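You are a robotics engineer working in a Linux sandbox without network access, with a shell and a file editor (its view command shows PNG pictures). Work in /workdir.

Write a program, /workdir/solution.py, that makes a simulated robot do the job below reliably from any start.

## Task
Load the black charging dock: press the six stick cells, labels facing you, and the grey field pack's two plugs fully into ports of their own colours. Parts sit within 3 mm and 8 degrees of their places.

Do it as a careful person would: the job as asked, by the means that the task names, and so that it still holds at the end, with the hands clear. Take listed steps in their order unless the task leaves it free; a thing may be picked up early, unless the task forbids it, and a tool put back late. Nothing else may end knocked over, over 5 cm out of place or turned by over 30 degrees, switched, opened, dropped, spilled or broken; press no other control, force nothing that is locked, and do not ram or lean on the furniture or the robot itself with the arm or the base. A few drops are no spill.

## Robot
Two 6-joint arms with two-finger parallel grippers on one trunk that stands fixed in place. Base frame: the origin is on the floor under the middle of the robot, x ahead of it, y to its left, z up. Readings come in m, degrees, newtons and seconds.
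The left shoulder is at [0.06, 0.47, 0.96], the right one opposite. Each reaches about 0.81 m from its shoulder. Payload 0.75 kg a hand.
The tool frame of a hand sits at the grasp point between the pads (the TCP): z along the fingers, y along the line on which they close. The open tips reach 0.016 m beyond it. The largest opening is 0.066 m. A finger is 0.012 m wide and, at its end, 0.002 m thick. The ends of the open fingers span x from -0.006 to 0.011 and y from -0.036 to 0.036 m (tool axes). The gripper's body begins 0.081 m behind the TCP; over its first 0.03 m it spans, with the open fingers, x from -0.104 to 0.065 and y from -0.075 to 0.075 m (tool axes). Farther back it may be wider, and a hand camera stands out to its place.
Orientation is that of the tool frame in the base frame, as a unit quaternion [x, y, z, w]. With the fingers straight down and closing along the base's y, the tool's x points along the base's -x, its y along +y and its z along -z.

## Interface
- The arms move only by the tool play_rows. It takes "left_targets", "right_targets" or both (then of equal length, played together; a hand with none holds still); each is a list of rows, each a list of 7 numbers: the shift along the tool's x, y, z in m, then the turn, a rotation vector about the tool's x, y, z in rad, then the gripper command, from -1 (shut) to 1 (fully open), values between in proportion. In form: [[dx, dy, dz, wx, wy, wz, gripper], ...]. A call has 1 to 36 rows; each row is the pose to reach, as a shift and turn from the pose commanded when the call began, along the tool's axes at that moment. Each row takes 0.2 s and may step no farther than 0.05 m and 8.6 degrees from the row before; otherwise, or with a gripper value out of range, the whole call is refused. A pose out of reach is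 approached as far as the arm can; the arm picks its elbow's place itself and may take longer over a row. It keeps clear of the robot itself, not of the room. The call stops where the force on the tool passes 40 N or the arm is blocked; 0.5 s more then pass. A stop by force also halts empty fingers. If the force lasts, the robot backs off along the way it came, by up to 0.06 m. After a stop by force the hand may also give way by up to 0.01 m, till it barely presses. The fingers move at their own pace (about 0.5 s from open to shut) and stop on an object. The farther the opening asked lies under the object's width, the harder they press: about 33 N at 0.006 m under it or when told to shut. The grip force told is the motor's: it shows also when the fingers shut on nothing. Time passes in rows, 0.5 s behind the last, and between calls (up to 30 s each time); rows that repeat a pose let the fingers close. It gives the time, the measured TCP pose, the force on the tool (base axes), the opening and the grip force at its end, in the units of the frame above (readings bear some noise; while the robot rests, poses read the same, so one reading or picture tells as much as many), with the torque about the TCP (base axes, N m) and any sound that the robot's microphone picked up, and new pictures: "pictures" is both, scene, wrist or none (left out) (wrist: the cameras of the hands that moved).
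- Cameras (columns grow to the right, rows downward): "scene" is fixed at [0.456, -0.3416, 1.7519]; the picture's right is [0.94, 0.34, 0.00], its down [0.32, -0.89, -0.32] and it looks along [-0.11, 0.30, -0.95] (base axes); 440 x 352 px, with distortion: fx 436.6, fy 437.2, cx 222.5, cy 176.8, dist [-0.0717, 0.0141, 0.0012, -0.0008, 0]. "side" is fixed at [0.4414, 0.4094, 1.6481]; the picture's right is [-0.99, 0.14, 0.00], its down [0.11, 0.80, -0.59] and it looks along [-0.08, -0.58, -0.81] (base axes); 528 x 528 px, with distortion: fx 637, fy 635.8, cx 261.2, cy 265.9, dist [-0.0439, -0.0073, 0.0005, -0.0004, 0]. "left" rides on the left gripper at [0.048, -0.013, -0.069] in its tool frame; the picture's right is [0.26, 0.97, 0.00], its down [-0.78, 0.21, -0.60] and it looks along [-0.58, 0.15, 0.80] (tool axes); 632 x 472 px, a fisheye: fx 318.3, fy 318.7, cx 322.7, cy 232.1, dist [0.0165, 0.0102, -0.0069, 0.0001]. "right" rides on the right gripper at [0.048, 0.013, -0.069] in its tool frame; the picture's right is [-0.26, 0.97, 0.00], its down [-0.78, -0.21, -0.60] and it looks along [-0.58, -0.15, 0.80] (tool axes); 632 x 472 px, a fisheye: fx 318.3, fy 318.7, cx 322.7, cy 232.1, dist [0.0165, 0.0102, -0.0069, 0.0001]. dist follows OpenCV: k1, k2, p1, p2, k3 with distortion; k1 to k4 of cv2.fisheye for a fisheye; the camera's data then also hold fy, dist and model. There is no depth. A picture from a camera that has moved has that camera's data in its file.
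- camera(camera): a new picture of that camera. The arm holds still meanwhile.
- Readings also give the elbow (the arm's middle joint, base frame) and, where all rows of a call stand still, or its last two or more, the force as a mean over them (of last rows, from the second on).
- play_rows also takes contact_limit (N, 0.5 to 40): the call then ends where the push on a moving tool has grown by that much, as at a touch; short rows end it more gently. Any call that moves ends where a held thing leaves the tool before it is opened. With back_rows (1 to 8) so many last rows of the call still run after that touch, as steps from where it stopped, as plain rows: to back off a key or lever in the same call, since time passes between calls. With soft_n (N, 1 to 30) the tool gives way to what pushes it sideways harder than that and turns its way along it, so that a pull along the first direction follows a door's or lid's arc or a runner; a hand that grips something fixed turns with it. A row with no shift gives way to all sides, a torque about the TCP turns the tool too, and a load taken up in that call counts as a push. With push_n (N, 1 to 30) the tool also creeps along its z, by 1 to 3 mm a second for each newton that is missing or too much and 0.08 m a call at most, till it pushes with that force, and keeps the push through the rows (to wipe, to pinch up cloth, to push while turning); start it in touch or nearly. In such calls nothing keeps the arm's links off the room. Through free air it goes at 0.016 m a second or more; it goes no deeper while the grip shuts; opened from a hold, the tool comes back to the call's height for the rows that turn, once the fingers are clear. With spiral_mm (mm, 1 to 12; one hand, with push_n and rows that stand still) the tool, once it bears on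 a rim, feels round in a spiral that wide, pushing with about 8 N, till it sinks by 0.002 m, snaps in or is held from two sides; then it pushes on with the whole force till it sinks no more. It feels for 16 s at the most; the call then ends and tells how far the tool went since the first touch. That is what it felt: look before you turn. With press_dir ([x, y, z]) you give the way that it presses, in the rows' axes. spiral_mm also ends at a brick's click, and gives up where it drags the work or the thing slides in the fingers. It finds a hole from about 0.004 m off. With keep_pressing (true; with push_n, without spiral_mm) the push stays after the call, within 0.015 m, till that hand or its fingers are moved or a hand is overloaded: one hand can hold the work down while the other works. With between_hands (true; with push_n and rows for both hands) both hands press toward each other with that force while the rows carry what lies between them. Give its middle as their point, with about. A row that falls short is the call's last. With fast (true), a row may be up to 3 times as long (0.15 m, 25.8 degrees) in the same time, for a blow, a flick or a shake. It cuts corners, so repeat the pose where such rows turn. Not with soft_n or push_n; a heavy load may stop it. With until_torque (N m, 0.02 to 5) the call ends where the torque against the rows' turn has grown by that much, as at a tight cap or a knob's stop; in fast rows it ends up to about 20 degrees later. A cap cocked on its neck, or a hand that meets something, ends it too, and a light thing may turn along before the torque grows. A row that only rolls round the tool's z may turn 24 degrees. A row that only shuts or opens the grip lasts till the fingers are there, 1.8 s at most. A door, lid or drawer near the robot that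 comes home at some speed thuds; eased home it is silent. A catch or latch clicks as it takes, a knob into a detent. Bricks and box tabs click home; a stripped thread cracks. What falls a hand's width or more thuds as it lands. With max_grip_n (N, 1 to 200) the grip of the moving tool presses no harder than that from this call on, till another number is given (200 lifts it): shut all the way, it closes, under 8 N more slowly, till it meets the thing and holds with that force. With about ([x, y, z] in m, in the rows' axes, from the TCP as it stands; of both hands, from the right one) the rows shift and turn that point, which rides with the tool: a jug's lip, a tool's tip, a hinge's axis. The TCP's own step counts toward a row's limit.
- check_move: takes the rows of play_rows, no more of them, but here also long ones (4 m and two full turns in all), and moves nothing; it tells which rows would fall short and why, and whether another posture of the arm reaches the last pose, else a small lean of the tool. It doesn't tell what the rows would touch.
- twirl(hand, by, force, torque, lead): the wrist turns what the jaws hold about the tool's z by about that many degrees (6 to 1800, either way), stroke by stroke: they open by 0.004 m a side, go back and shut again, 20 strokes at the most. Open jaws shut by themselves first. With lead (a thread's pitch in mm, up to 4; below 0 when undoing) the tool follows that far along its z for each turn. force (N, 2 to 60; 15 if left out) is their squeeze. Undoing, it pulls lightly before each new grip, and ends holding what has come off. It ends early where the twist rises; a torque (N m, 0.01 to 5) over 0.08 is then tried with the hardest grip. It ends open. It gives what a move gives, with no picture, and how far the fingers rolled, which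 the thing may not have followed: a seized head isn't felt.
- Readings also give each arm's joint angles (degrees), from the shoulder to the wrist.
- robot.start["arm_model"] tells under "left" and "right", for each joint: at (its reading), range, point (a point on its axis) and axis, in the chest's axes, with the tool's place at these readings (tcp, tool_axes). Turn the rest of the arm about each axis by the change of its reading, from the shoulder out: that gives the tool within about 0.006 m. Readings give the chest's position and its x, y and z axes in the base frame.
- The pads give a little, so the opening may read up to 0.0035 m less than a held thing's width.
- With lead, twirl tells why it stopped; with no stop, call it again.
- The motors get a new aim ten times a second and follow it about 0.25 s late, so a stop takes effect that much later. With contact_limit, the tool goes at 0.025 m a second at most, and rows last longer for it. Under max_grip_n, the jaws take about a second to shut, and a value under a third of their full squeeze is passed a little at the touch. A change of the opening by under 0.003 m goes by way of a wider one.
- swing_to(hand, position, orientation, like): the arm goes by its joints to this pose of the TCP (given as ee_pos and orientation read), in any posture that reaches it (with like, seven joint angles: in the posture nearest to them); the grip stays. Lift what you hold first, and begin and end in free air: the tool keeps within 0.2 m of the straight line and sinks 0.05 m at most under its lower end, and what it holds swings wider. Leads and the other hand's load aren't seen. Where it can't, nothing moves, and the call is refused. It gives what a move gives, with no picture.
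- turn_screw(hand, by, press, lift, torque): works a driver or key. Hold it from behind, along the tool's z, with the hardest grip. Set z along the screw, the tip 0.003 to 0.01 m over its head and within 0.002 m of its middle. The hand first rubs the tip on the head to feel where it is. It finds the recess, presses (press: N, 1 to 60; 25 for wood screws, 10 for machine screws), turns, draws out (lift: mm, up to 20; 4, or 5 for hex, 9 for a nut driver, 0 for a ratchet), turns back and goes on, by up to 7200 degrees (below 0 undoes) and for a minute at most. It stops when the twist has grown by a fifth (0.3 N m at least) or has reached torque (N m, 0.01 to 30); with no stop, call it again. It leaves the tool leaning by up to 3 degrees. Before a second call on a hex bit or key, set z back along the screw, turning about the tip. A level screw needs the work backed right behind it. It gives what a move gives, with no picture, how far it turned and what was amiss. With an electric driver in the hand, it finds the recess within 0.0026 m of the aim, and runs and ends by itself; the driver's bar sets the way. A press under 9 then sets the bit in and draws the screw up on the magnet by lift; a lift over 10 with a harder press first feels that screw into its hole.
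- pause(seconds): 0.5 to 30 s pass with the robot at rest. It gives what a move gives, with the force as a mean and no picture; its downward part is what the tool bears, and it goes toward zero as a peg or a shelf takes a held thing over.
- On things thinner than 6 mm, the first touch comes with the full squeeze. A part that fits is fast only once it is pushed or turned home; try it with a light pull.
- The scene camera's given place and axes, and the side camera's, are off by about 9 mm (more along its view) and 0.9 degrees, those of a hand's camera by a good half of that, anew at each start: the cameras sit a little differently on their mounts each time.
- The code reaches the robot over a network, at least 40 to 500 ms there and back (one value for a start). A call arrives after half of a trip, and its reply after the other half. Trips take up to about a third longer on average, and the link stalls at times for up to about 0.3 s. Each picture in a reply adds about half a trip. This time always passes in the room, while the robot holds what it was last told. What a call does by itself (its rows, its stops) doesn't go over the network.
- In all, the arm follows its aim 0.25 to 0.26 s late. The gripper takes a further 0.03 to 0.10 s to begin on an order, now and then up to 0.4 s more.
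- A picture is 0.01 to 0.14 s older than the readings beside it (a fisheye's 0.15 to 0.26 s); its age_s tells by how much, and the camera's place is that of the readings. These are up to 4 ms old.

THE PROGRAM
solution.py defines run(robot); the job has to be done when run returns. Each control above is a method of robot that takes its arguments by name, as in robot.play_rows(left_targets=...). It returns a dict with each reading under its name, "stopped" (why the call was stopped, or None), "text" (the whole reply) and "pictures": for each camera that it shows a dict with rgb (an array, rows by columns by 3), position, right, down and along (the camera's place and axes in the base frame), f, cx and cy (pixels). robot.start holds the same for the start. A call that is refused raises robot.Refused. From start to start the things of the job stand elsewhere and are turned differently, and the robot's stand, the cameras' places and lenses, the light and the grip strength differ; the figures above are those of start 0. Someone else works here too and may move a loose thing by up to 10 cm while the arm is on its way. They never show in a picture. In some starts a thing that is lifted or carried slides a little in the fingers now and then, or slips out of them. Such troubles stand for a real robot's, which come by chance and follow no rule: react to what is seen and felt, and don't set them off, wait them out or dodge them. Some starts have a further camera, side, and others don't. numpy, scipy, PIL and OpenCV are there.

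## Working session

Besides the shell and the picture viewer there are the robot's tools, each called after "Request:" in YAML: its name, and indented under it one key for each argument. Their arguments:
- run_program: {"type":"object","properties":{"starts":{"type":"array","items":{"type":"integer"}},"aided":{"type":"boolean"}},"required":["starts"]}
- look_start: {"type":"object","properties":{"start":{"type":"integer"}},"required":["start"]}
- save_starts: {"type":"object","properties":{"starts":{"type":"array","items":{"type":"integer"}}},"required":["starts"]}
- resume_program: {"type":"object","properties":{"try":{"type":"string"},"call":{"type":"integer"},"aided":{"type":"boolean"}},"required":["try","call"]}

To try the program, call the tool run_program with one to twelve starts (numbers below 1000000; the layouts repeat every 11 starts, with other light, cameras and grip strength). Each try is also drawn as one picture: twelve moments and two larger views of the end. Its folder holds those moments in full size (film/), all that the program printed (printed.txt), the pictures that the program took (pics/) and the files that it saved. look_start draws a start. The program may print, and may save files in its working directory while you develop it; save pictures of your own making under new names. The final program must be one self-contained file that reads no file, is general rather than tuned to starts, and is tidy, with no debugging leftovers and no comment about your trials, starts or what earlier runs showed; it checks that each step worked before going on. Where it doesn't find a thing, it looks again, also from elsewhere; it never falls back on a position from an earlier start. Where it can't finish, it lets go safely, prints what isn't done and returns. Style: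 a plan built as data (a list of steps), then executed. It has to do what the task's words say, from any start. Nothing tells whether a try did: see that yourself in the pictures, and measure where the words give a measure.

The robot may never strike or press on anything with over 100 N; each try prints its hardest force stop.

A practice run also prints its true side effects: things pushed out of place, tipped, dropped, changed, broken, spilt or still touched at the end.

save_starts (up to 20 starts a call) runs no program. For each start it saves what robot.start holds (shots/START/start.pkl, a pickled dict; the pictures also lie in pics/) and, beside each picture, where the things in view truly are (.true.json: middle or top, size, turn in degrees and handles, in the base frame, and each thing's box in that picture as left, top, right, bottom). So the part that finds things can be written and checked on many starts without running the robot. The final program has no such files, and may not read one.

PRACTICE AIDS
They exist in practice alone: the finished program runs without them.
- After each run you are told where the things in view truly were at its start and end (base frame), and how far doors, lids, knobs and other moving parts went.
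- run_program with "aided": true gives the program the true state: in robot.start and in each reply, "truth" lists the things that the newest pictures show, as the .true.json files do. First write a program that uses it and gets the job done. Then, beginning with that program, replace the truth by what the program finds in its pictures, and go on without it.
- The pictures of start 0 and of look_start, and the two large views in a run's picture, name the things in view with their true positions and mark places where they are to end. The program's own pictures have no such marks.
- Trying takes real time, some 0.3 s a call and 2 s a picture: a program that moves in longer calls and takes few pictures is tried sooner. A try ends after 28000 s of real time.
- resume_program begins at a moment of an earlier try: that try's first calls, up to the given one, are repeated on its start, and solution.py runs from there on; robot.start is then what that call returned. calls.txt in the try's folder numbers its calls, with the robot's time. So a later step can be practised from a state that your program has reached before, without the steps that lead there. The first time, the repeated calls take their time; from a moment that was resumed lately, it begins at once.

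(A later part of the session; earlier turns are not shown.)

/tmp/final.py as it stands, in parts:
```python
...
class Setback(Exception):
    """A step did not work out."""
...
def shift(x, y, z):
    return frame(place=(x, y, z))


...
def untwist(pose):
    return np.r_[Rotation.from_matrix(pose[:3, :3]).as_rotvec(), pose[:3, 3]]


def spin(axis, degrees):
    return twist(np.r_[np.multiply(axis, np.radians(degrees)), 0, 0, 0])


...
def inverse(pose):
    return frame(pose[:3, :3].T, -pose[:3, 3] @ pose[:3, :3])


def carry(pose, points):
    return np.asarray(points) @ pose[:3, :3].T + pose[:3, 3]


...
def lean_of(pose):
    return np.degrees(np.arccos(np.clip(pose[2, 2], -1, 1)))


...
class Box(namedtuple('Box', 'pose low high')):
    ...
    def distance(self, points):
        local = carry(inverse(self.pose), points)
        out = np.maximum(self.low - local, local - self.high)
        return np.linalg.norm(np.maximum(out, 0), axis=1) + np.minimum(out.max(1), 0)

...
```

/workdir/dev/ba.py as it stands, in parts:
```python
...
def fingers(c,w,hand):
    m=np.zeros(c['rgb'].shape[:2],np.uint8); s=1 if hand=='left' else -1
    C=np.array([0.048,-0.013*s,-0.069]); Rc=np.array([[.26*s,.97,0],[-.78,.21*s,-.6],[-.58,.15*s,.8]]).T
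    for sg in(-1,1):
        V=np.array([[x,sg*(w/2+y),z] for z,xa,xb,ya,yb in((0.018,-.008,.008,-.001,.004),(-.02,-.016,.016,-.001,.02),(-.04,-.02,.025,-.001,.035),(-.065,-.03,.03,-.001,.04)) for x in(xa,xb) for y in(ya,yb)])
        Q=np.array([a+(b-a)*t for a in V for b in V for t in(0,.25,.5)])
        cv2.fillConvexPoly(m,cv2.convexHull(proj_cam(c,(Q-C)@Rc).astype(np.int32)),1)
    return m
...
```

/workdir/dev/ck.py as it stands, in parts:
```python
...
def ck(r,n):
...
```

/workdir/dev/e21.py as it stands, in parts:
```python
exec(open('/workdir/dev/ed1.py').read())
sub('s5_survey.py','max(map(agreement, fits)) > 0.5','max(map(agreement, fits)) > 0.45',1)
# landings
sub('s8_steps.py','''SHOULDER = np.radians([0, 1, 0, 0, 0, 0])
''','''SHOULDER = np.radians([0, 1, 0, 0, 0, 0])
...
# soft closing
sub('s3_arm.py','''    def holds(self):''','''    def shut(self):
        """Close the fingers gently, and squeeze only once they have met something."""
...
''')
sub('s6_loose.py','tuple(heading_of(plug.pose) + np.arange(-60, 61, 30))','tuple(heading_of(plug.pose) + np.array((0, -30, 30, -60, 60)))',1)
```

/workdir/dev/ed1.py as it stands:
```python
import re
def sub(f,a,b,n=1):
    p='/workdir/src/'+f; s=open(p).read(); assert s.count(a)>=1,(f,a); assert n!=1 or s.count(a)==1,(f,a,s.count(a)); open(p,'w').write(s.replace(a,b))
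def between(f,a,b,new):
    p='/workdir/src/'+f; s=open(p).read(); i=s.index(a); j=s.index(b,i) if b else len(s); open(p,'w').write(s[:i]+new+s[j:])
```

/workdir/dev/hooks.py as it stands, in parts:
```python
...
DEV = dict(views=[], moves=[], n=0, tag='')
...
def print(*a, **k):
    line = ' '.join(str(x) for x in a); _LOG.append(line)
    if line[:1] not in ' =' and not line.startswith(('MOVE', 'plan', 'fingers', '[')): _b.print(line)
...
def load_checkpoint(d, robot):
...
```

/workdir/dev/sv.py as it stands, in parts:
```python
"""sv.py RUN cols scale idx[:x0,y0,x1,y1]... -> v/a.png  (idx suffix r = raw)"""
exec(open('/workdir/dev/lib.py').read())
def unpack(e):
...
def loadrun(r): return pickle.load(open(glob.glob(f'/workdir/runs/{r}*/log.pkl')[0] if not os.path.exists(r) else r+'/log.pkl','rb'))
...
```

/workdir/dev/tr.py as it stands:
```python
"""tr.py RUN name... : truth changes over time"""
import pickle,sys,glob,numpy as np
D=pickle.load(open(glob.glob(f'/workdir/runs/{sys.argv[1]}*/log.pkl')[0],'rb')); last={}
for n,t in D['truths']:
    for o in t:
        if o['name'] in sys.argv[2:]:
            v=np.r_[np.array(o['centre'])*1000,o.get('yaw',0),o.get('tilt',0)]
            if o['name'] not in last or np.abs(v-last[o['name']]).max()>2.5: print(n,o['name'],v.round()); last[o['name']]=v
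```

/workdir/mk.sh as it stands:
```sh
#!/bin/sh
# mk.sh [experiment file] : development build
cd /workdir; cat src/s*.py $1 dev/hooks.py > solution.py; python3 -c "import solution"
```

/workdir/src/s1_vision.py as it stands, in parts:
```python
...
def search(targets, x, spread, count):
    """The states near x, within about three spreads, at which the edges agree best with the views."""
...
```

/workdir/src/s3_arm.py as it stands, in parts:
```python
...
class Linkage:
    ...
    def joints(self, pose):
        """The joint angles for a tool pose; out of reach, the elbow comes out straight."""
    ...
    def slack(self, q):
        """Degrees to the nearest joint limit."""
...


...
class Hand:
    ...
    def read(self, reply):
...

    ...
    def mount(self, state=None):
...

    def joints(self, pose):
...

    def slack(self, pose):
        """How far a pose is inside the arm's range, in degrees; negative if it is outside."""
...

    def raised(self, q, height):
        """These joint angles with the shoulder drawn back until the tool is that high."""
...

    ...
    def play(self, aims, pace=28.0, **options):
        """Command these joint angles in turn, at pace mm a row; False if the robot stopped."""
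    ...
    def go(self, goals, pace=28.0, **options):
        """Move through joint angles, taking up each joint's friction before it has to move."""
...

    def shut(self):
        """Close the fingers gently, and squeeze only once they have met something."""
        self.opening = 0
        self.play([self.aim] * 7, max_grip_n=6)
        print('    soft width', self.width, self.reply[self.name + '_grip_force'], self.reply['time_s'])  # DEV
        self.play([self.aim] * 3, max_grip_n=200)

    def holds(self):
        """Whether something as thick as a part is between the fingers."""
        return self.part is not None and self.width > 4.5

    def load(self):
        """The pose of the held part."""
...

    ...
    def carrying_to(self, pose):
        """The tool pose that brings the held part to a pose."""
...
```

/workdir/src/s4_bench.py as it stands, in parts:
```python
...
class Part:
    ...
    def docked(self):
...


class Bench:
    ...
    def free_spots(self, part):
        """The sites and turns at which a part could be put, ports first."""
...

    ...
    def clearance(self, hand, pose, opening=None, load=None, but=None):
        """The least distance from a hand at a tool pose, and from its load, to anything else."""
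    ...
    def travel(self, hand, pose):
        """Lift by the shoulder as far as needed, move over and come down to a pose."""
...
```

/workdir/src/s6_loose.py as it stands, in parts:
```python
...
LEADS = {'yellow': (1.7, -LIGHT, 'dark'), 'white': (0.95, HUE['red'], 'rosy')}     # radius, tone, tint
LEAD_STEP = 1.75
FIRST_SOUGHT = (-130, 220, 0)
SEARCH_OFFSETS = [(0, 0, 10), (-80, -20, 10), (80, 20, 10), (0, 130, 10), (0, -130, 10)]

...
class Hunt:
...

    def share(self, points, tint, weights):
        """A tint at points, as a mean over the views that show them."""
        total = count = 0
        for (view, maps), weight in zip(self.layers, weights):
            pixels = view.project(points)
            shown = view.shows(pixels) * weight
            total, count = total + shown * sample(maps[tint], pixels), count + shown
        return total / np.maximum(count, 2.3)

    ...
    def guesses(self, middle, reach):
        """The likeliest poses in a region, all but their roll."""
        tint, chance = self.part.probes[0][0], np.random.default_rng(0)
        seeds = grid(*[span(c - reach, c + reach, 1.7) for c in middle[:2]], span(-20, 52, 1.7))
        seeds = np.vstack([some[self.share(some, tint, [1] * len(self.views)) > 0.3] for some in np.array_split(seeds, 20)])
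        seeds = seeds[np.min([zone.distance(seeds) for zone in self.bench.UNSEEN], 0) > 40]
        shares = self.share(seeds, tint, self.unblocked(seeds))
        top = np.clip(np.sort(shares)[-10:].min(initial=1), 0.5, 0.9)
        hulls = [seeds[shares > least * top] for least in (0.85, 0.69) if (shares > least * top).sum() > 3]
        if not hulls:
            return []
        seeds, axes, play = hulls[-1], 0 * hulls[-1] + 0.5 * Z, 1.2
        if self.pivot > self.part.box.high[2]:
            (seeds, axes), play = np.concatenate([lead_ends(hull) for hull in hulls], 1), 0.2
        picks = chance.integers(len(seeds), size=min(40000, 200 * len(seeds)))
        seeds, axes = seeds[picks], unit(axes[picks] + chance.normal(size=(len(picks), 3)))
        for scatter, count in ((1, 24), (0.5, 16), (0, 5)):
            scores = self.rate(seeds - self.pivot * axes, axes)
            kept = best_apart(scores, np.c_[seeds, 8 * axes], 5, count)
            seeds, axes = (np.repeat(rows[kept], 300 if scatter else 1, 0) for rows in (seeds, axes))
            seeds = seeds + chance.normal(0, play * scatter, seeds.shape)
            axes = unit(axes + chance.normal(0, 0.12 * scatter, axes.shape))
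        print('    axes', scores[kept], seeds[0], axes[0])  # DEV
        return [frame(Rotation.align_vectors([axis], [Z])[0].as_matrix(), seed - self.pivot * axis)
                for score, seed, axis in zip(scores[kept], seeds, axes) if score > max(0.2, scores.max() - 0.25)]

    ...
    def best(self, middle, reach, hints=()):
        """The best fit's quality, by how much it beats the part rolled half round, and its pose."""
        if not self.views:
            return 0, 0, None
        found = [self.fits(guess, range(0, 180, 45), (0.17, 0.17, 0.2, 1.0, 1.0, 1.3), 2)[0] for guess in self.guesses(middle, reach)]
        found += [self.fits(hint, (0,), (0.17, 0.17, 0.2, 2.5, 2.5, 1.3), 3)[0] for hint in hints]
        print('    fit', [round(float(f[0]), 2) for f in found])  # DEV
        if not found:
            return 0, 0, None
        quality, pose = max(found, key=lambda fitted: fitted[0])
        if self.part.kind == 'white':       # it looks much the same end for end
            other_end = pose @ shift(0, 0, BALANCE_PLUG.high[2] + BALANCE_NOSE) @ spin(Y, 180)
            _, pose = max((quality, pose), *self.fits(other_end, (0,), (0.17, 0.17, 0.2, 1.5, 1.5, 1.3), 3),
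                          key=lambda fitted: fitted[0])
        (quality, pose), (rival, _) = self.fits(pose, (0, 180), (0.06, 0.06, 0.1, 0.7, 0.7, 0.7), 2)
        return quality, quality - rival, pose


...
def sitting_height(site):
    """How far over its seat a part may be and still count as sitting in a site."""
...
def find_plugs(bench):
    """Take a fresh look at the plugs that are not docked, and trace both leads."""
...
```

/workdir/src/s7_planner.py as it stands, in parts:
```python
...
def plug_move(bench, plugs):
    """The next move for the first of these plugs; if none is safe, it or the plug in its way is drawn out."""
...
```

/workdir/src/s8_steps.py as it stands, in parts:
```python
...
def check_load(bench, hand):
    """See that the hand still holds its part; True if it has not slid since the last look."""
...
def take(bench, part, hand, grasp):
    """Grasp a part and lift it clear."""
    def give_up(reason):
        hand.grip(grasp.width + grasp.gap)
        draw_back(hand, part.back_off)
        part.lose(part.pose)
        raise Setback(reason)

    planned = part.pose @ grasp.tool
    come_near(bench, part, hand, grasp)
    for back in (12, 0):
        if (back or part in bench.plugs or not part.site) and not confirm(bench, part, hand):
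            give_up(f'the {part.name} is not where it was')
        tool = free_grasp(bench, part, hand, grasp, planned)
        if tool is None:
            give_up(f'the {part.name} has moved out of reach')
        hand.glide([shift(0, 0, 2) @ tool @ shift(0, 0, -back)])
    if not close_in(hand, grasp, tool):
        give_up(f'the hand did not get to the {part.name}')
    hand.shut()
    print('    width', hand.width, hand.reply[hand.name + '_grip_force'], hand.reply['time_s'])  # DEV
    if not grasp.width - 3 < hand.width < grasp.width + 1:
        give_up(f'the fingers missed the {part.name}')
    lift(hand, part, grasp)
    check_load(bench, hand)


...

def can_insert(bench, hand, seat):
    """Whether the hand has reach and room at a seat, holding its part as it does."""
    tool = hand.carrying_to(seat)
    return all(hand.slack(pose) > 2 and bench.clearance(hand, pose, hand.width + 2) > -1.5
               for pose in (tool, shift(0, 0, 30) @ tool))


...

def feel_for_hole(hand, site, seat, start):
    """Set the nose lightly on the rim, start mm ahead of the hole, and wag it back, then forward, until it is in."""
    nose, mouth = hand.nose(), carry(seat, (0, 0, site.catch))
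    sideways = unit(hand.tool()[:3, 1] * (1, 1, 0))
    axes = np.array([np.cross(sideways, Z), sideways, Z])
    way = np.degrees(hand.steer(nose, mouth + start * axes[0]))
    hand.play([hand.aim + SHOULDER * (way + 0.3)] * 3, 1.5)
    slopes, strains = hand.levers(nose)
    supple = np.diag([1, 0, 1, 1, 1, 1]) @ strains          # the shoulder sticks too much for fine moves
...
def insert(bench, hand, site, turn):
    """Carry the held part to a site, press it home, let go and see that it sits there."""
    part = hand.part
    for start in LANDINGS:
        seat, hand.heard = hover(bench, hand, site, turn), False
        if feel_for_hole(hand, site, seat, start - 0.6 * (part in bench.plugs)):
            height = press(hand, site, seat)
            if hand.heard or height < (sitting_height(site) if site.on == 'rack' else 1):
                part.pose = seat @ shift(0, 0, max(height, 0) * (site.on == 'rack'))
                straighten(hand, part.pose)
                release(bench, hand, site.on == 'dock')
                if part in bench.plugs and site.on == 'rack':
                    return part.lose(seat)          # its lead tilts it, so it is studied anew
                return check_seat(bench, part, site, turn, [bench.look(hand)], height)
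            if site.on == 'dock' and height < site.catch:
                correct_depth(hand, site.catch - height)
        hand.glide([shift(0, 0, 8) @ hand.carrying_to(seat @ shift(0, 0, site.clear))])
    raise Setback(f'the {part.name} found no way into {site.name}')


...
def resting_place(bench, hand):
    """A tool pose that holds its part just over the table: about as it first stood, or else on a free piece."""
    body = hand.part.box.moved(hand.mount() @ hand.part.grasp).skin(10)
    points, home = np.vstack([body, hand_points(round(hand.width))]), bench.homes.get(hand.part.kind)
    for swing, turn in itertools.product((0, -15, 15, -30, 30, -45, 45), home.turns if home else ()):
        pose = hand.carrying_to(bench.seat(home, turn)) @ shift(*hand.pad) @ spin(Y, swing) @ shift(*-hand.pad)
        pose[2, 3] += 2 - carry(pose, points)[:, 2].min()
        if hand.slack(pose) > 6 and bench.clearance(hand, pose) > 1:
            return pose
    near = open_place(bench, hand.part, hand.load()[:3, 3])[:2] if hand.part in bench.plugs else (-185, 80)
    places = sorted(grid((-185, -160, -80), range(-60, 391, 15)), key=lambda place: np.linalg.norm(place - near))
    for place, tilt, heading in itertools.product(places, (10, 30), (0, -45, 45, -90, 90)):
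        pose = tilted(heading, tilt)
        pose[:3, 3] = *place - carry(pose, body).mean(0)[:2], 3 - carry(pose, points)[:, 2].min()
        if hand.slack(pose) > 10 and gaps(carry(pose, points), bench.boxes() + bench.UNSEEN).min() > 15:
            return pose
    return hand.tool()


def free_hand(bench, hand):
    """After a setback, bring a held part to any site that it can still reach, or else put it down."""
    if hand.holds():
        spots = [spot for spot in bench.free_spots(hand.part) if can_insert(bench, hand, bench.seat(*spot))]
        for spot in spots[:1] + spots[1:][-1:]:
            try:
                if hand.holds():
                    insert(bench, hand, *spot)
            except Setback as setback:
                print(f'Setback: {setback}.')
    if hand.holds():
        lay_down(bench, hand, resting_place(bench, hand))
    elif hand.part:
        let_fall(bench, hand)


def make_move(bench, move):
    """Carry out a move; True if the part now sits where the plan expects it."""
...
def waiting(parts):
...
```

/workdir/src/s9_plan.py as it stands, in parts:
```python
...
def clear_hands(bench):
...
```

View /workdir/v/a.png

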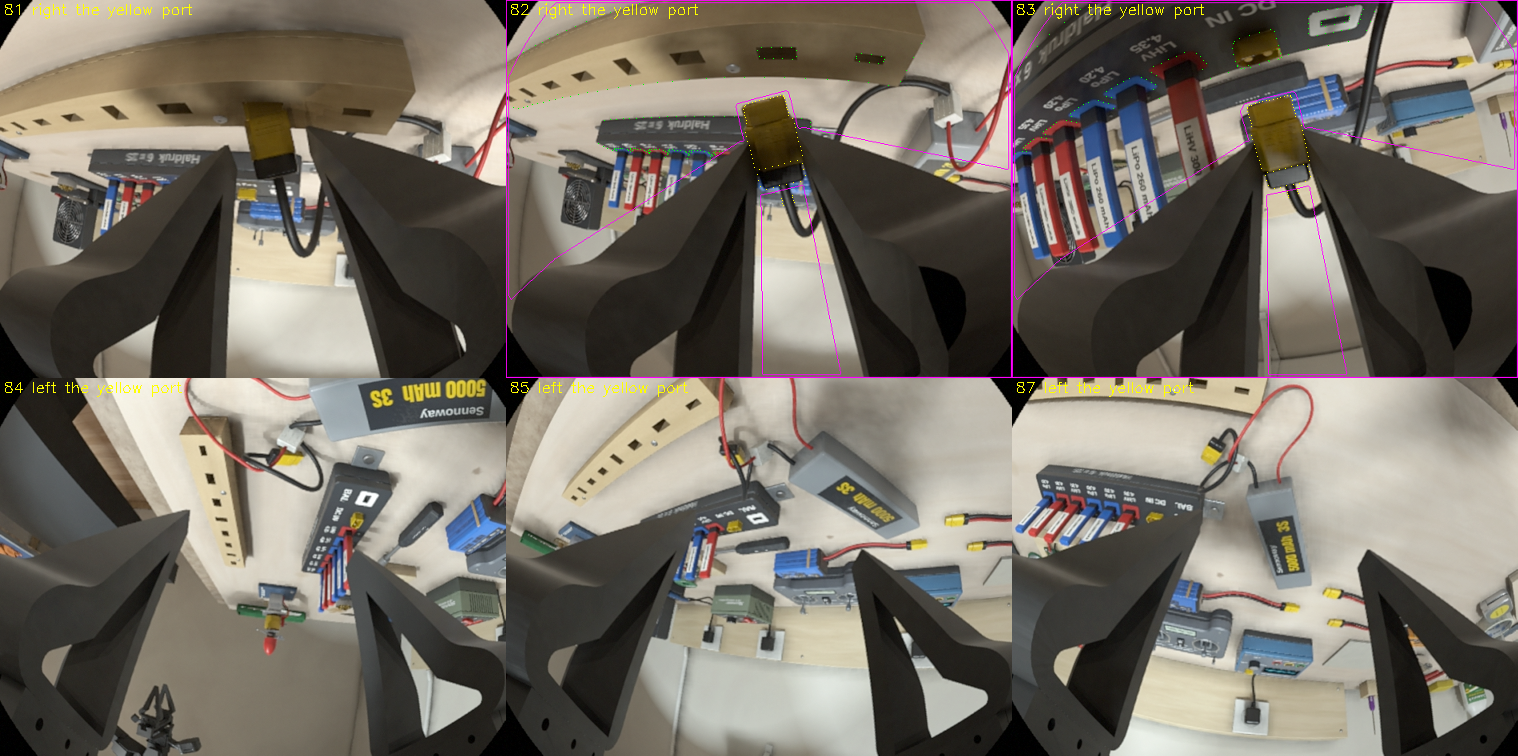

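```bash
cd /workdir && cat > dev/m13.py <<'EOF'
import pickle,glob,numpy as np,re
for f in sorted(glob.glob('/workdir/runs/01[6-9]*/log.pkl')+glob.glob('/workdir/runs/021*/log.pkl')):
    D=pickle.load(open(f,'rb')); T=[(n,o) for n,t in D['truths'] for o in t if o['name']=='field pack plug']
    L=open(f.replace('log.pkl','dev.txt')).read().split('\n'); out=[]
    st=int(f.split('start')[1].split('/')[0])
    for i,l in enumerate(L):
        if l.startswith('==  yellow') and 'pull' not in l:
            j=i+1; loads=[]; g=''
            while j<len(L) and not L[j].startswith('=='):
                m=re.search(r'c(\d+)\].*load \[(\d+)\]/\[(\d+)\] \[(.*?)\]\[(.*?)\]',L[j])
                if m: loads.append((int(m[1]),float(m[4].split()[1])))
                j+=1
            n0=int(re.search(r'call (\d+)',l)[1])
            def at(n): 
                c=[o for k,o in T if k<=n]; return round(c[-1].get('tilt',0)) if c else -1
            m=re.search(r'plug the (\w+).* (left|right) side (\d+) tilt (\d+)',l)
            out.append(f"{m[1][0]}{m[2][0]}{m[3]}/{m[4]}:{at(n0)}>"+','.join(f'{at(n)}({s:.0f})' for n,s in loads[:3]))
    print(f.split('/')[-2][:3],st,'L%d'%(st%11),*out)
EOF
python3 dev/m13.py
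```

```text
016 33 L0 wr0/40:0>1(0),1(-0),1(-1) yr0/55:17>16(-1),3(-2),4(-1)
016 34 L1 wl90/15:1>1(0),4(2),3(0) wl90/25:15>16(-1),0(1),2(-0) yl270/15:0>2(0),1(-0),2(0)
016 36 L3 wl270/40:0>1(1),2(0),0(0)
016 39 L6 wl0/30:0>1(1),0(-1),1(-1) yl0/55:13>11(0),0(0),2(0)
016 40 L7 wl0/25:0>1(-1),1(1),2(-0) yl0/55:13>13(-0),4(0),4(0)
016 42 L9 wr90/35:0>0(-1),2(-0),2(1) wr90/50:37>37(-0),2(-1),2(0) yr0/55:18>17(1),1(-0),1(0)
017 46 L2 yl270/45:54>54(-1),1(-0),1(0)
017 47 L3 wr0/30:0>1(-0),2(0),2(-0) yr0/55:21>21(-1),0(-1),1(-2)
017 49 L5 wl0/30:13>13(-0),2(-0),2(-0) yr0/50:17>17(0),1(-1),2(-1)
017 52 L8 wr180/40:32>34(0),2(-1),3(-1) wr180/10:9>9(1),0(-1),1(0) yr0/50:2>1(0),3(-0),3(-0)
017 53 L9 wl0/30:0>1(-0),1(-1),2(-1) yr0/55:16>14(1),0(0),0(-2)
017 54 L10 wl0/15:23>22(-1),0(-1),1(-0) yr0/55:1>1(2),1(-0),1(-1)
018 55 L0 wr0/40:0>1(-1),0(0),0(0) yr0/55:15>16(-1),1(-0),1(0)
018 56 L1 wl90/15:1>1(-1),3(2),2(1) yl270/45:10>9(0),2(1),1(0)
018 58 L3 wr0/25:0>1(-0),1(-0),1(-0) yr0/55:21>21(-1),2(-0),2(0)
018 59 L4 yl0/45:5>5(4),13(3),11(2)
018 61 L6 wl0/30:0>1(-0),1(0),1(-0) yl270/50:5>3(1),3(1),3(1)
018 62 L7 wl0/20:0>1(-1),2(-0),2(-0) yl0/50:8>8(2),1(0),1(-0)
019 65 L10 tl180/50:26>31(1) wl270/50:40>91(55) tl270/55:78> tl270/55:81> tl270/55:81> tl270/55:82> tl270/55:82>
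019 66 L0 wr0/40:0>9(20),12(-1),10(-2) tl180/40:72>75(9)
019 69 L3 wr0/30:0>1(0),10(1),9(0) yr0/55:19>20(1),1(0),1(0)
019 70 L4 yl0/50:5>6(-0),5(1),4(-0)
019 77 L0 wr0/40:0>1(-1),1(0),1(-0) yr0/55:19>19(-1),2(0),2(1)
019 80 L3 wr0/30:0>2(1),1(-0),1(-0) yr0/55:20>21(-1),2(0),1(-1)
021 86 L9 wl0/30:0>1(-0),1(-1),2(-0) yr0/55:18>18(-0),1(0),1(0)
021 87 L10 wl270/45:1>10(-0),11(-13),2(0) yr0/55:6>7(-0),3(-0),3(-0)
021 88 L0 wr0/40:0>1(-1),1(-0),1(-0) yr0/55:22>42(1),24(26)
021 91 L3 wr0/30:0>1(0),1(-1),1(-0) yr0/55:13>13(-0),1(0),1(-0)
021 98 L10 wl270/45:1>8(0),3(-20),17(17) yr0/55:21>19(-1),2(1),1(-0)
021 99 L0 wr0/40:0>1(1),1(0),0(1) yr0/55:19>18(-14),14(1),12(1) yr0/55:14>14(-1),4(1),2(-0)
```

```bash
cd /workdir && grep -n "def spin" -A4 src/s0*.py && grep -n "def lean_of" -A3 src/s0*.py && cat > dev/e22.py <<'EOF'
exec(open('/workdir/dev/ed1.py').read())
between('s3_arm.py','    def shut(self):','    def holds','''    def shut(self, width):
        """Close the fingers gently to nearly a width, and squeeze if nothing else has come between them."""
        self.opening = width + 2
        self.play([self.aim] * 4, max_grip_n=6)
        print('    soft width', self.width, self.reply[self.name + '_grip_force'], self.reply['time_s'])  # DEV
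        if self.width < width + 7:
            self.opening = 0
            self.play([self.aim] * 4, max_grip_n=200)

''')
sub('s8_steps.py','hand.shut()','hand.shut(grasp.width)',2)
between('s8_steps.py','def can_insert','def feel_for_hole','''def seat_in_reach(bench, hand, site, turn):
    """The seat if the hand has reach and room there as it holds its part; in a spare slot a plug may lean."""
    mouth, closing = bench.seat(site, turn) @ shift(0, 0, site.catch), (hand.mount() @ hand.part.grasp)[1, :3]
    for lean in (0, 5, -5, 10, -10, 15, -15, 20, -20) if site.on == 'rack' and hand.part in bench.plugs else (0,):
        seat = mouth @ spin(closing, lean) @ shift(0, 0, -site.catch)
        tool = hand.carrying_to(seat)
        if all(hand.slack(pose) > 2 and bench.clearance(hand, pose, hand.width + 2) > -1.5
               for pose in (tool, shift(0, 0, 30) @ tool)):
            return seat
    return None


def hover(bench, hand, site, turn):
    """Hold the part's nose just over a site's hole, starting anew whenever it slides in the fingers."""
    for _ in range(5):
        seat = seat_in_reach(bench, hand, site, turn)
        if seat is None:
            break
        over = hand.carrying_to(shift(0, 0, site.clear + 20) @ seat)
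        far = np.linalg.norm((over - hand.tool())[:3, 3]) > 30 or np.abs(hand.joints(over) - hand.q).max() > 0.15
        lean = inverse(bench.seat(site, turn)) @ seat
        if far or not hand.in_step:
            bench.travel(hand, over)
            if not check_load(bench, hand):
                continue
        mouth = hand.joints(hand.carrying_to(seat @ shift(0, 0, site.catch)))
        floor = hand.tool(mouth)[2, 3] - site.catch + site.clear
        high, low = hand.raised(mouth, floor + 14), hand.raised(mouth, floor + 3.5)
        hand.go([hand.raised(hand.q, floor + 14), high, high, low], 5.0)
        if check_load(bench, hand):
            print('    lean', round(lean_of(seat)))  # DEV
            return bench.seat(site, turn) @ lean
    raise Setback(f'the {hand.part.name} lies badly in the hand')


''')
sub('s8_steps.py',"height < (sitting_height(site) if site.on == 'rack' else 1)","height < (sitting_height(site) + lean_of(seat) / 20 if site.on == 'rack' else 1)",1)
sub('s8_steps.py',"if can_insert(bench, hand, bench.seat(*spot))]","if seat_in_reach(bench, hand, *spot) is not None]",1)
sub('s8_steps.py',"itertools.product((0, -15, 15, -30, 30, -45, 45), home.turns if home else ())","itertools.product((0, -10, 10, -20, 20, -30, 30), home.turns if home else ())",1)
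sub('s8_steps.py',"pose[2, 3] += 2 - carry(pose, points)[:, 2].min()","pose[2, 3] += 2 - carry(pose, body)[:, 2].min()",1)
# where a part can be
sub('s6_loose.py','''    def share(self, points''','''    def possible(self, points, margin):
        """Which points are in the work area and, for a plug, near enough to the pack for its lead."""
        inside = np.min([zone.distance(points) for zone in self.bench.UNSEEN], 0) > margin
        if self.part in self.bench.cells or self.bench.pack is None:
            return inside
        return inside & (np.linalg.norm(points - self.bench.pack[:3, 3], axis=1) < TETHER)

    def share(self, points''',1)
sub('s6_loose.py',"seeds = seeds[np.min([zone.distance(seeds) for zone in self.bench.UNSEEN], 0) > 40]","seeds = seeds[self.possible(seeds, 55)]",1)
sub('s6_loose.py',"""        print('    fit', [round""","""        found = [(quality, pose) for quality, pose in found if self.possible(pose[None, :3, 3], 42)[0]]
        print('    fit', [round""",1)
sub('s6_loose.py',"LEAD_STEP = 1.75\n","LEAD_STEP = 1.75\nTETHER = 340            # no plug can be farther from the middle of its pack\n",1)
EOF
python3 dev/e22.py && python3 - <<'EOF'
import pickle,glob,numpy as np
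m={}
for f in sorted(glob.glob('/workdir/runs/01[6-9]*/log.pkl')+glob.glob('/workdir/runs/021*/log.pkl')):
    D=pickle.load(open(f,'rb')); pack=None
    for n,t in D['truths']:
        for o in t:
            if o['name']=='field pack': pack=np.array(o['centre'])
        for o in t:
            if o['name'] in('field pack plug','balance plug') and pack is not None:
                d=np.linalg.norm(o['centre']-pack)*1000; k=o['name']
                if d>m.get(k,(0,))[0]: m[k]=(round(d),f,n)
print(m)
EOF
```

```text
47:def spin(axis, degrees):
48-    return twist(np.r_[np.multiply(axis, np.radians(degrees)), 0, 0, 0])
49-
50-
51-def level(x, y, z, yaw):
77:def lean_of(pose):
78-    return np.degrees(np.arccos(np.clip(pose[2, 2], -1, 1)))
79-
80-
{'field pack plug': (278, '/workdir/runs/017_start46/log.pkl', 335), 'balance plug': (216, '/workdir/runs/018_start61/log.pkl', 408)}
```

```bash
cd /workdir && cat > dev/x8.py <<'EOF'


def run(robot):
    d = [d for d in pickle.load(open('/workdir/runs/021_start88/ck2.pkl', 'rb')) if d['n'] == 388][0]
    bench, move = load_checkpoint(d, robot); DEV['n'] = 406; DEV['cap'] = 1750
    e = pickle.load(open('/workdir/runs/021_start88/log.pkl', 'rb'))['views'][83]
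    bench.calibration.state = e['state'].copy()
    hand, part = move.hand, move.part
    for h in bench.hands:
        h.read(robot.start); h.aim = h.q - h.SAG; h.in_step = False
    hand.aim, hand.in_step, hand.opening = e['aim'].copy(), True, 0
    hand.part, hand.pad, part.site, part.grasp, bench.busy = part, move.grasp.pad, None, e['load'][1], hand
    free_hand(bench, hand)
    find_plugs(bench)
    make_move(bench, plug_move(bench, waiting(bench.plugs))[0])
    clear_hands(bench)
    print('open:', [p.name for p in bench.cells + bench.plugs if not p.docked()])
EOF
./mk.sh dev/x8.py && cat > /tmp/t.py <<'EOF'
exec(open('/workdir/dev/ck.py').read())
b,m=ck('021_start88',388); e=loadrun('021_start88')['views'][83]; h=m.hand; p=m.part
b.calibration.state=e['state']; h.q=e['q']; h.width=e['width']; h.opening=0; h.part,h.pad,p.site,p.grasp=p,m.grasp.pad,None,e['load'][1]
for s in b.free_spots(p):
    seat=seat_in_reach(b,h,*s); print(s[0].name,s[1],None if seat is None else lean_of(seat))
r=resting_place(b,h); print(untwist(r@h.mount()@p.grasp), lean_of(r@h.mount()@p.grasp))
EOF
python3 /tmp/t.py
```

```text
the yellow port 0 None
the wide spare slot 0 14.999923928016253
the wide spare slot 180 None
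[  -0.02    0.52    0.03 -106.17  239.57    4.09] 29.999845172525998
```

Request:
resume_program:
  try: "021_start88"
  call: 406
  aided: true

```text
start 88: the program ran to its end; ended at 1470 s after 116 calls; force stops 0; side effects: none; picture: runs/022_start88/film.png
truly, at the start (base frame, m): stick cell middle [0.435, -0.094, 0.906], turned 90.0 degrees; stick cell middle [0.435, -0.03, 0.906], turned -90.0 degrees; stick cell middle [0.435, -0.126, 0.906], turned -90.0 degrees; stick cell middle [0.435, -0.19, 0.906], turned -90.0 degrees; stick cell middle [0.435, -0.062, 0.906], turned 0.0 degrees; stick cell middle [0.435, -0.158, 0.906], turned 0.0 degrees; field pack plug middle [0.474, 0.064, 0.882], turned -28.0 degrees; balance plug middle [0.473, 0.097, 0.879], turned -31.0 degrees; balance lead middle [0.447, 0.116, 0.888]; field pack lead middle [0.488, 0.078, 0.897]; spinner middle [0.51, -0.395, 0.998], turned -90.0 degrees; cracked airscrew middle [0.51, -0.395, 0.971], turned -65.0 degrees; field pack middle [0.564, 0.13, 0.882], turned -170.0 degrees; nut driver middle [0.655, -0.08, 0.877], turned 180.0 degrees
truly, at the end (base frame, m): stick cell middle [0.572, -0.056, 0.92], turned -89.0 degrees; stick cell middle [0.572, -0.08, 0.92], turned -89.0 degrees; stick cell middle [0.571, -0.175, 0.92], turned -91.0 degrees; stick cell middle [0.571, -0.152, 0.92], turned -89.0 degrees; stick cell middle [0.572, -0.128, 0.92], turned -89.0 degrees; stick cell middle [0.572, -0.104, 0.92], turned -89.0 degrees; field pack plug middle [0.435, 0.005, 0.9], turned -96.0 degrees; balance plug middle [0.517, 0.055, 0.88], turned -17.0 degrees; spinner middle [0.51, -0.395, 0.998], turned -90.0 degrees; cracked airscrew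 middle [0.51, -0.395, 0.971], turned -65.0 degrees; new airscrew middle [0.5, -0.53, 0.89], turned 0.0 degrees; scrap tray middle [0.505, -0.627, 0.88], turned -90.0 degrees
truly, parts that move: rear left motor turns from 0 (shut) to 360 (open) degrees: -0 at the start, -0 to -0 on the way, -0 at the end; tape measure hook slides from 0 (shut) to 50 (open) mm: -0 at the start, -0 to -0 on the way, -0 at the end; pitch stick turns from 0 (shut) to 27 (open) degrees: -0 at the start, -0 to -0 on the way, -0 at the end
open: ['yellow plug', 'white plug']
calls 522 views 17 cpu 54 MB 280
```

```bash
cd /workdir; grep -v 'axes\|fit \[' runs/022_start88/dev.txt | cut -c1-190 | head -90; python3 dev/tr.py 022_start88 'field pack plug' 'field pack'
```

```text
  [v0 c408] right lock True 85/105 [0.02 0.06 0.09][ 0.34 -0.01  0.52] load [34]/[52] [ 0.32  0.12 -0.59][ 0.18  0.12 -0.4 ] at [-137.89  182.7    39.61]
  [v1 c410] right lock False 46/85 [-0.09 -0.07  0.  ][-0.05  0.29  0.43] load [37]/[51] [ 0.24  0.15 -0.69][ 0.03  0.14 -0.16] at [-137.13  183.2    25.79]
    lean 15
    feel [-0.79 -0.59  1.07] [0.04 0.27 0.32 0.15 0.25 0.25] None 0 -0.7 1.0
    feel [-0.46 -0.16  0.98] [-0.12 -0.21  0.35 -0.14  0.43 -0.36] (np.float64(-1.2), 0.9) 0 0.7 1.0
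    feel [-0.56 -0.25  0.98] [-0.05 -0.33  0.37 -0.47 -0.28  0.47] (np.float64(-1.7), -0.9) -0.2 -0.7 1.0
    feel [-0.69 -0.14  0.97] [-0.35 -0.15  0.28 -0.1   0.38 -0.09] (np.float64(-2.2), 0.9) -0.6 1.1 1.0
    feel [-1.32 -0.75  0.97] [-0.11 -0.12 -0.06 -0.39  0.22  0.23] (np.float64(-2.7), -0.9) -1.0 -0.9 1.0
    feel [-1.24 -0.05  0.79] [-0.51 -0.23  0.24 -0.52  0.57  0.02] (np.float64(-3.2), 0.9) -1.4 1.4 1.0
    feel [-1.85 -0.39  0.69] [-0.3  -0.27  0.05 -0.83  0.05  0.71] (np.float64(-3.7), -0.9) -2.0 -1.0 1.0
    feel [-3.23 -0.01 -3.96] [-0.64  0.14  0.2  -0.29  0.59 -0.02] (np.float64(-3.8), 0.9) -2.6 1.8 1.0
    press [-2.1   0.01  0.64] [-0.64  0.14  0.2  -0.29  0.59 -0.02] 1
  [v2 c435] left lock True 164/195 [-0.13  0.06  0.01][-0.37  0.6   0.63]
  [v3 c438] left lock True 209/219 [0.02 0.05 0.01][ 0.1   0.14 -0.02]
  [v4 c443] right lock True 191/197 [-0.03  0.12 -0.04][0.23 0.11 0.07]
  [v5 c445] right lock True 193/203 [-0.02  0.02  0.12][-0.08  0.89 -0.19]
    pack [ -6.22 305.68  -0.33   1.74] [  0.36 297.55   0.07   1.9 ] 0.24096385542168675
    pack [ 13.   150.     0.     1.47] [  7.11 147.95  -1.43   1.56] 0.23684210526315788
    pack [ -5.   150.     0.     1.54] [  4.05 151.94   0.09   1.62] 0.22650602409638554
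    pack [ 61.   150.     0.     0.28] [ 49.15 143.44  -1.14   0.14] 0.24296675191815856
    pack [  4.   150.     0.     1.61] [  5.96 152.2   -0.43   1.62] 0.2246376811594203
    study yellow plug 0.68 0.08 (array([-87.35, 169.9 ,   4.91]), 47, -43)
  [v6 c449] left lock True 179/188 [-0.1  -0.06 -0.15][-0.51  0.19  0.03]
  [v7 c452] left lock True 116/125 [-0.14  0.05  0.07][-0.02 -0.3   0.8 ]
  [v8 c457] right lock True 34/46 [ 0.04 -0.01  0.04][ 0.12 -0.01 -0.15]
  [v9 c462] left lock True 104/114 [-0.04 -0.1   0.08][ 0.19  0.27 -0.48]
    pack [ -6.22 305.68  -0.33   1.74] [  0.09 296.6    0.09   1.99] 0.22327790973871733
    pack [  4.   288.     0.     2.09] [  5.02 287.64  -0.3    2.06] 0.7480916030534351
    study white plug 0.31 0.01 (array([-58.8 , 249.9 ,  30.03]), 134, 14)
  [v10 c464] left lock True 115/118 [0.05 0.11 0.  ][ 0.11  0.35 -0.82]
  [v11 c466] left lock True 67/75 [-0.05  0.   -0.01][ 0.1   0.44 -0.16]
    pack [  5.02 287.64  -0.3    2.06] [  5.   287.78  -0.35   2.06] 0.7323232323232324
    study white plug 0.7 0.0 (array([-56.09, 225.35,   0.66]), 27, -129)
plan 3 7.68
==  yellow plug the wide spare slot call 466 left side 270 tilt 62 14.72 6 hazard 0.06 t 1352.6
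  [v12 c470] left lock True 146/154 [-0.05 -0.03 -0.1 ][0.17 0.24 0.26]
    confirm 0.68 [-0.03 -0.01 -0.01  0.02 -0.82 -1.  ]
  [v13 c472] left lock True 114/125 [ 0.09 -0.04 -0.12][-0.1   0.16 -0.23]
    confirm 0.81 [-0.01 -0.    0.    0.15 -0.56 -0.04]
    grasp error [-0.07 -0.37  3.25]
    grasp error [-0.47 -0.67  1.37]
    soft width 10.8 0.1 1401.7
    width 7.1000000000000005 23.8 1403.3
  [v14 c484] left lock True 135/143 [-0.   -0.01  0.05][ 0.09 -0.1   0.23] load [33]/[34] [-0.19  0.35  0.27][-0.24  0.12 -0.08] at [-87.73 168.21  30.04]
  [v15 c487] left lock True 132/156 [-0.16 -0.01  0.13][0.14 0.19 0.45] load [33]/[34] [0.32 0.06 0.39][ 0.05  0.11 -0.3 ] at [-134.85  182.24   41.89]
  [v16 c489] left lock True 96/125 [-0.01  0.04 -0.11][-0.04  0.05  0.07] load [33]/[34] [0.11 0.07 0.22][ 0.04  0.09 -0.12] at [-135.03  181.63   28.77]
    lean 0
    feel [-1.02 -0.16  0.06] [ 0.02 -0.01  0.23 -0.07 -0.08 -0.03] None 0 -0.7 1.0
    feel [-0.92 -0.15 -0.04] [-0.08 -0.15  0.12 -0.14  0.35 -0.38] (np.float64(-1.2), 0.9) 0 0.7 1.0
    feel [-0.9  -0.08 -0.03] [ 0.02 -0.29  0.04 -0.4  -0.41  0.59] (np.float64(-1.7), -0.9) -0.1 -0.7 1.0
    feel [-0.94 -0.01 -0.05] [-0.36 -0.23  0.11 -0.16 -0.   -0.29] (np.float64(-2.2), 0.9) -0.3 1.1 1.0
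    feel [-1.3  -0.43 -0.05] [-0.04 -0.18 -0.13 -0.46 -0.32  0.19] (np.float64(-2.7), -0.9) -0.7 -1.0 1.0
    feel [-1.45 -0.16 -0.08] [-0.51 -0.22 -0.07 -0.18  0.17 -0.84] (np.float64(-3.2), 0.9) -1.1 1.4 1.0
    feel [-2.04 -0.7   0.03] [-0.16 -0.29 -0.22 -0.5  -0.24  0.5 ] (np.float64(-3.7), -0.9) -1.6 -1.2 1.0
    feel [-2.34 -0.4   0.03] [-0.66 -0.29 -0.   -0.33  0.31 -0.75] (np.float64(-3.8), 0.9) -2.1 1.8 1.0
    feel [-2.46 -0.39  0.02] [-0.16 -0.29 -0.24 -0.52 -0.15  0.21] (np.float64(-3.3499999999999996), -0.9) -2.6 -1.2 1.0
    feel [-2.4  -0.02 -0.06] [-0.61 -0.2  -0.02 -0.41  0.75 -0.36] (np.float64(-2.8999999999999995), 0.9) -2.9 2.2 1.0
    feel [-2.29  0.17 -0.01] [-0.02 -0.34 -0.14 -0.97  0.01  0.54] (np.float64(-2.4499999999999993), -0.9) -3.0 -1.4 1.0
    feel [-2.22  0.66 -0.02] [-0.58 -0.27  0.1  -0.56  0.76 -0.24] (np.float64(-1.9999999999999993), 0.9) -3.0 2.5 1.0
    feel [-2.32  0.52 -0.08] [ 0.18 -0.27 -0.32 -0.51  0.22  0.15] (np.float64(-1.5499999999999992), -0.9) -2.9 -1.8 1.0
    feel [-2.18  0.83 -0.05] [-0.45 -0.31  0.07 -0.28  0.91 -0.85] (np.float64(-1.099999999999999), 0.9) -2.7 2.6 1.0
    feel [-1.96  0.7  -0.05] [ 0.39 -0.31 -0.19 -0.62  0.14  0.21] (np.float64(-0.6499999999999988), -0.9) -2.4 -2.3 1.0
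    feel [-1.71  1.09 -0.07] [-0.28 -0.21  0.02 -0.04  1.02 -1.1 ] (np.float64(-0.19999999999999862), 0.9) -2.0 2.6 1.0
    feel [-1.45  0.78 -0.03] [ 0.61 -0.38 -0.12 -0.59  0.07  0.24] (np.float64(0.25000000000000155), -0.9) -1.5 -2.8 1.0
    feel [-0.91  1.13 -0.44] [-0.18 -0.18  0.13  0.02  0.88 -0.78] (np.float64(0.7000000000000017), 0.9) -1.0 2.6 1.0
    feel [-0.62  0.48 -0.44] [ 0.81 -0.33 -0.15 -0.35 -0.01 -0.06] (np.float64(1.150000000000002), -0.9) -0.5 -3.4 1.0
    feel [ 0.66  0.75 -3.5 ] [-0.3  -0.03  0.33  0.01  0.22 -0.31] (np.float64(1.600000000000002), 0.9) -0.0 2.5 1.0
    press [ 0.75 -0.66  1.8 ] [-0.3  -0.03  0.33  0.01  0.22 -0.31] 1
    press [ 0.33 -0.39 -0.88] [-0.2  -0.37  0.59 -0.05 -0.56  0.44] 2
open: ['yellow plug', 'white plug']
calls 522 views 17 cpu 54 MB 280
407 field pack plug [438.   7. 922. -92.  13.]
407 field pack [ 576.  112.  882. -152.    0.]
409 field pack plug [439.   7. 909. -93.  13.]
422 field pack plug [437.   6. 902. -93.  12.]
425 field pack plug [438.   7. 905. -92.  11.]
426 field pack plug [ 475.  -10.  882. -125.   47.]
483 field pack plug [ 474.  -11.  909. -124.   47.]
485 field pack plug [ 444.    2.  925. -101.   10.]
486 field pack plug [436.   6. 925. -90.   3.]
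488 field pack plug [436.   5. 912. -90.   2.]
490 field pack plug [435.   6. 908. -90.   3.]
513 field pack plug [435.   5. 903. -91.   5.]
514 field pack plug [435.   5. 900. -90.   4.]
518 field pack plug [435.   5. 900. -96.   4.]
```

```bash
cd /workdir && cat > dev/m14.py <<'EOF'
"""truth of a plug around its release in a spare slot"""
import pickle,glob,numpy as np,re
for f in sorted(glob.glob('/workdir/runs/01[6-9]*/log.pkl')+glob.glob('/workdir/runs/02[12]*/log.pkl')):
    D=pickle.load(open(f,'rb')); M=D['moves']; T=dict(D['truths'])
    if not M or not D['views']: continue
    for name,k in (('field pack plug','y'),('balance plug','w')):
        P={n:o for n,t in D['truths'] for o in t if o['name']==name}
        def at(n):
            c=[j for j in P if j<=n]; return P[max(c)] if c else None
        for i,m in enumerate(M[4:-1],4):
            # release: same aim, preceded by two steers and an easing
            if m['tag'] and ('spare' in m['tag'] or 'port' in m['tag'] or not m['tag']) or m['tag']=='':
                if np.abs(m['aim']-m['aim0']).max()<1e-9 and all(np.abs((M[j]['aim']-M[j]['aim0'])[:3]).max()<1e-9 for j in (i-1,i-2)) and np.abs(M[i-3]['aim']-M[i-3]['aim0']).max()>0 and np.abs(M[i-1]['aim']-M[i-1]['aim0']).max()>0:
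                    o=[at(m['n']+d) for d in (-4,-3,-1,0,2)]
                    if None in o: continue
                    c=np.array([x['centre'] for x in o])*1000
                    if c[0,2]>890 and abs(c[0,2]-c[2,2])<6 and c[0,2]<906 and c[0,0]<445 and np.abs(c[0]-np.array(at(m['n']-25)['centre'] if at(m['n']-25) else c[0]/1000)*1000).max()>1.5:
                        print(f.split('/')[-2],k,m['n'],'z',c[:,2].round(1),'dx',(c[:,0]-c[0,0]).round(0),'tilt',[round(x.get('tilt',0)) for x in o])
EOF
python3 dev/m14.py
```

```text
016_start33 y 364 z [900. 900. 901. 902. 902.] dx [0. 0. 1. 3. 3.] tilt [2, 2, 1, 17, 17]
016_start34 y 412 z [904. 904. 904. 906. 883.] dx [  0.   0.   0.   1. -14.] tilt [16, 16, 16, 38, 15]
016_start36 y 348 z [900. 900. 900. 900. 948.] dx [0. 0. 1. 1. 3.] tilt [0, 0, 1, 7, 11]
016_start39 y 309 z [900. 900. 900. 900. 900.] dx [0. 0. 1. 2. 3.] tilt [2, 2, 1, 13, 13]
016_start39 w 442 z [897. 897. 897. 897. 898.] dx [0. 0. 0. 0. 0.] tilt [0, 0, 0, 2, 13]
016_start40 y 347 z [900. 900. 900. 900. 901.] dx [0. 0. 1. 2. 4.] tilt [1, 1, 1, 6, 13]
016_start42 y 369 z [900. 900. 900. 902. 903.] dx [0. 0. 0. 1. 3.] tilt [3, 3, 3, 16, 37]
016_start42 y 423 z [900. 900. 900. 902. 902.] dx [0. 0. 0. 1. 2.] tilt [2, 2, 2, 16, 18]
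017_start47 y 340 z [900. 900. 900. 902. 902.] dx [0. 1. 1. 3. 3.] tilt [2, 2, 2, 19, 21]
017_start47 w 518 z [898. 897. 897. 899. 875.] dx [ 0.  0.  0. -1.  7.] tilt [8, 8, 8, 20, 90]
017_start47 w 668 z [897. 897. 897. 899. 899.] dx [ 0.  0.  0. -2. -1.] tilt [1, 1, 1, 17, 19]
017_start49 y 439 z [900. 900. 900. 901. 902.] dx [ 0.  0.  0.  0. -2.] tilt [1, 1, 1, 12, 17]
017_start49 w 644 z [898. 897. 898. 899. 899.] dx [0. 0. 1. 0. 0.] tilt [5, 5, 4, 6, 7]
017_start52 y 322 z [900. 900. 901. 901. 902.] dx [ 0.  1.  1. -2. -2.] tilt [3, 3, 3, 10, 18]
017_start52 y 465 z [900. 900. 900. 900. 900.] dx [0. 0. 0. 0. 0.] tilt [0, 0, 0, 1, 2]
017_start53 y 344 z [900. 900. 900. 901. 901.] dx [0. 0. 1. 3. 3.] tilt [2, 2, 2, 16, 16]
017_start54 y 413 z [900. 900. 900. 900. 900.] dx [0. 0. 0. 0. 0.] tilt [1, 2, 2, 1, 1]
018_start55 y 355 z [900. 900. 900. 901. 901.] dx [0. 0. 0. 2. 3.] tilt [1, 1, 1, 14, 15]
018_start55 w 534 z [897. 897. 899. 898. 899.] dx [ 0.  0.  1. -3. -3.] tilt [3, 3, 6, 20, 20]
018_start56 y 377 z [900. 900. 900. 901. 901.] dx [0. 0. 0. 1. 1.] tilt [1, 1, 1, 11, 10]
018_start58 y 394 z [900. 900. 900. 902. 902.] dx [0. 0. 0. 2. 3.] tilt [2, 2, 1, 16, 18]
018_start58 w 692 z [899. 898. 901. 900. 900.] dx [ 0. -1.  2. -1. -1.] tilt [135, 135, 136, 146, 146]
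018_start61 y 313 z [900. 900. 900. 900. 900.] dx [0. 0. 0. 1. 1.] tilt [2, 2, 2, 5, 5]
018_start62 y 355 z [900. 900. 900. 900. 900.] dx [0. 0. 0. 1. 1.] tilt [2, 2, 2, 8, 8]
019_start69 y 379 z [900. 900. 900. 902. 902.] dx [0. 0. 0. 1. 1.] tilt [10, 10, 10, 19, 19]
019_start69 w 512 z [897. 897. 897. 898. 897.] dx [0. 0. 0. 2. 0.] tilt [2, 2, 2, 15, 0]
019_start77 y 345 z [900. 900. 900. 902. 902.] dx [0. 0. 1. 3. 3.] tilt [2, 2, 1, 18, 19]
019_start77 w 491 z [897. 897. 897. 904. 897.] dx [ 0.  0.  0.  5. 15.] tilt [2, 2, 2, 32, 69]
019_start77 w 590 z [897. 897. 897. 898. 897.] dx [0. 0. 0. 2. 0.] tilt [3, 3, 3, 17, 2]
019_start80 y 568 z [900. 900. 900. 902. 902.] dx [0. 0. 1. 3. 3.] tilt [2, 2, 1, 20, 20]
019_start80 w 997 z [897. 897. 897. 897. 897.] dx [0. 0. 0. 0. 0.] tilt [1, 1, 1, 1, 1]
021_start86 y 402 z [900. 900. 900. 902. 902.] dx [0. 0. 0. 3. 3.] tilt [2, 2, 2, 18, 18]
021_start86 w 644 z [897. 898. 898. 900. 897.] dx [ 0.  0.  0.  8. 18.] tilt [1, 2, 2, 50, 80]
021_start87 y 347 z [900. 900. 900. 900. 900.] dx [0. 0. 0. 1. 1.] tilt [2, 2, 2, 6, 6]
021_start88 y 354 z [900. 900. 900. 902. 902.] dx [0. 0. 0. 3. 3.] tilt [2, 2, 1, 21, 21]
021_start91 y 347 z [900. 900. 900. 901. 901.] dx [0. 0. 0. 1. 1.] tilt [2, 2, 2, 13, 13]
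021_start91 w 915 z [898. 898. 898. 898. 898.] dx [ 0.  0.  0. -1. -1.] tilt [17, 17, 17, 10, 10]
021_start98 y 364 z [901. 901. 902. 902. 902.] dx [0. 0. 0. 3. 3.] tilt [1, 1, 4, 20, 21]
021_start99 y 417 z [901. 901. 901. 902. 902.] dx [0. 0. 0. 4. 4.] tilt [2, 2, 2, 19, 19]
021_start99 y 478 z [901. 900. 900. 901. 901.] dx [0. 0. 0. 1. 1.] tilt [12, 12, 11, 14, 14]
022_start88 y 518 z [900. 900. 900. 900. 900.] dx [0. 0. 0. 0. 0.] tilt [4, 4, 4, 4, 4]
```

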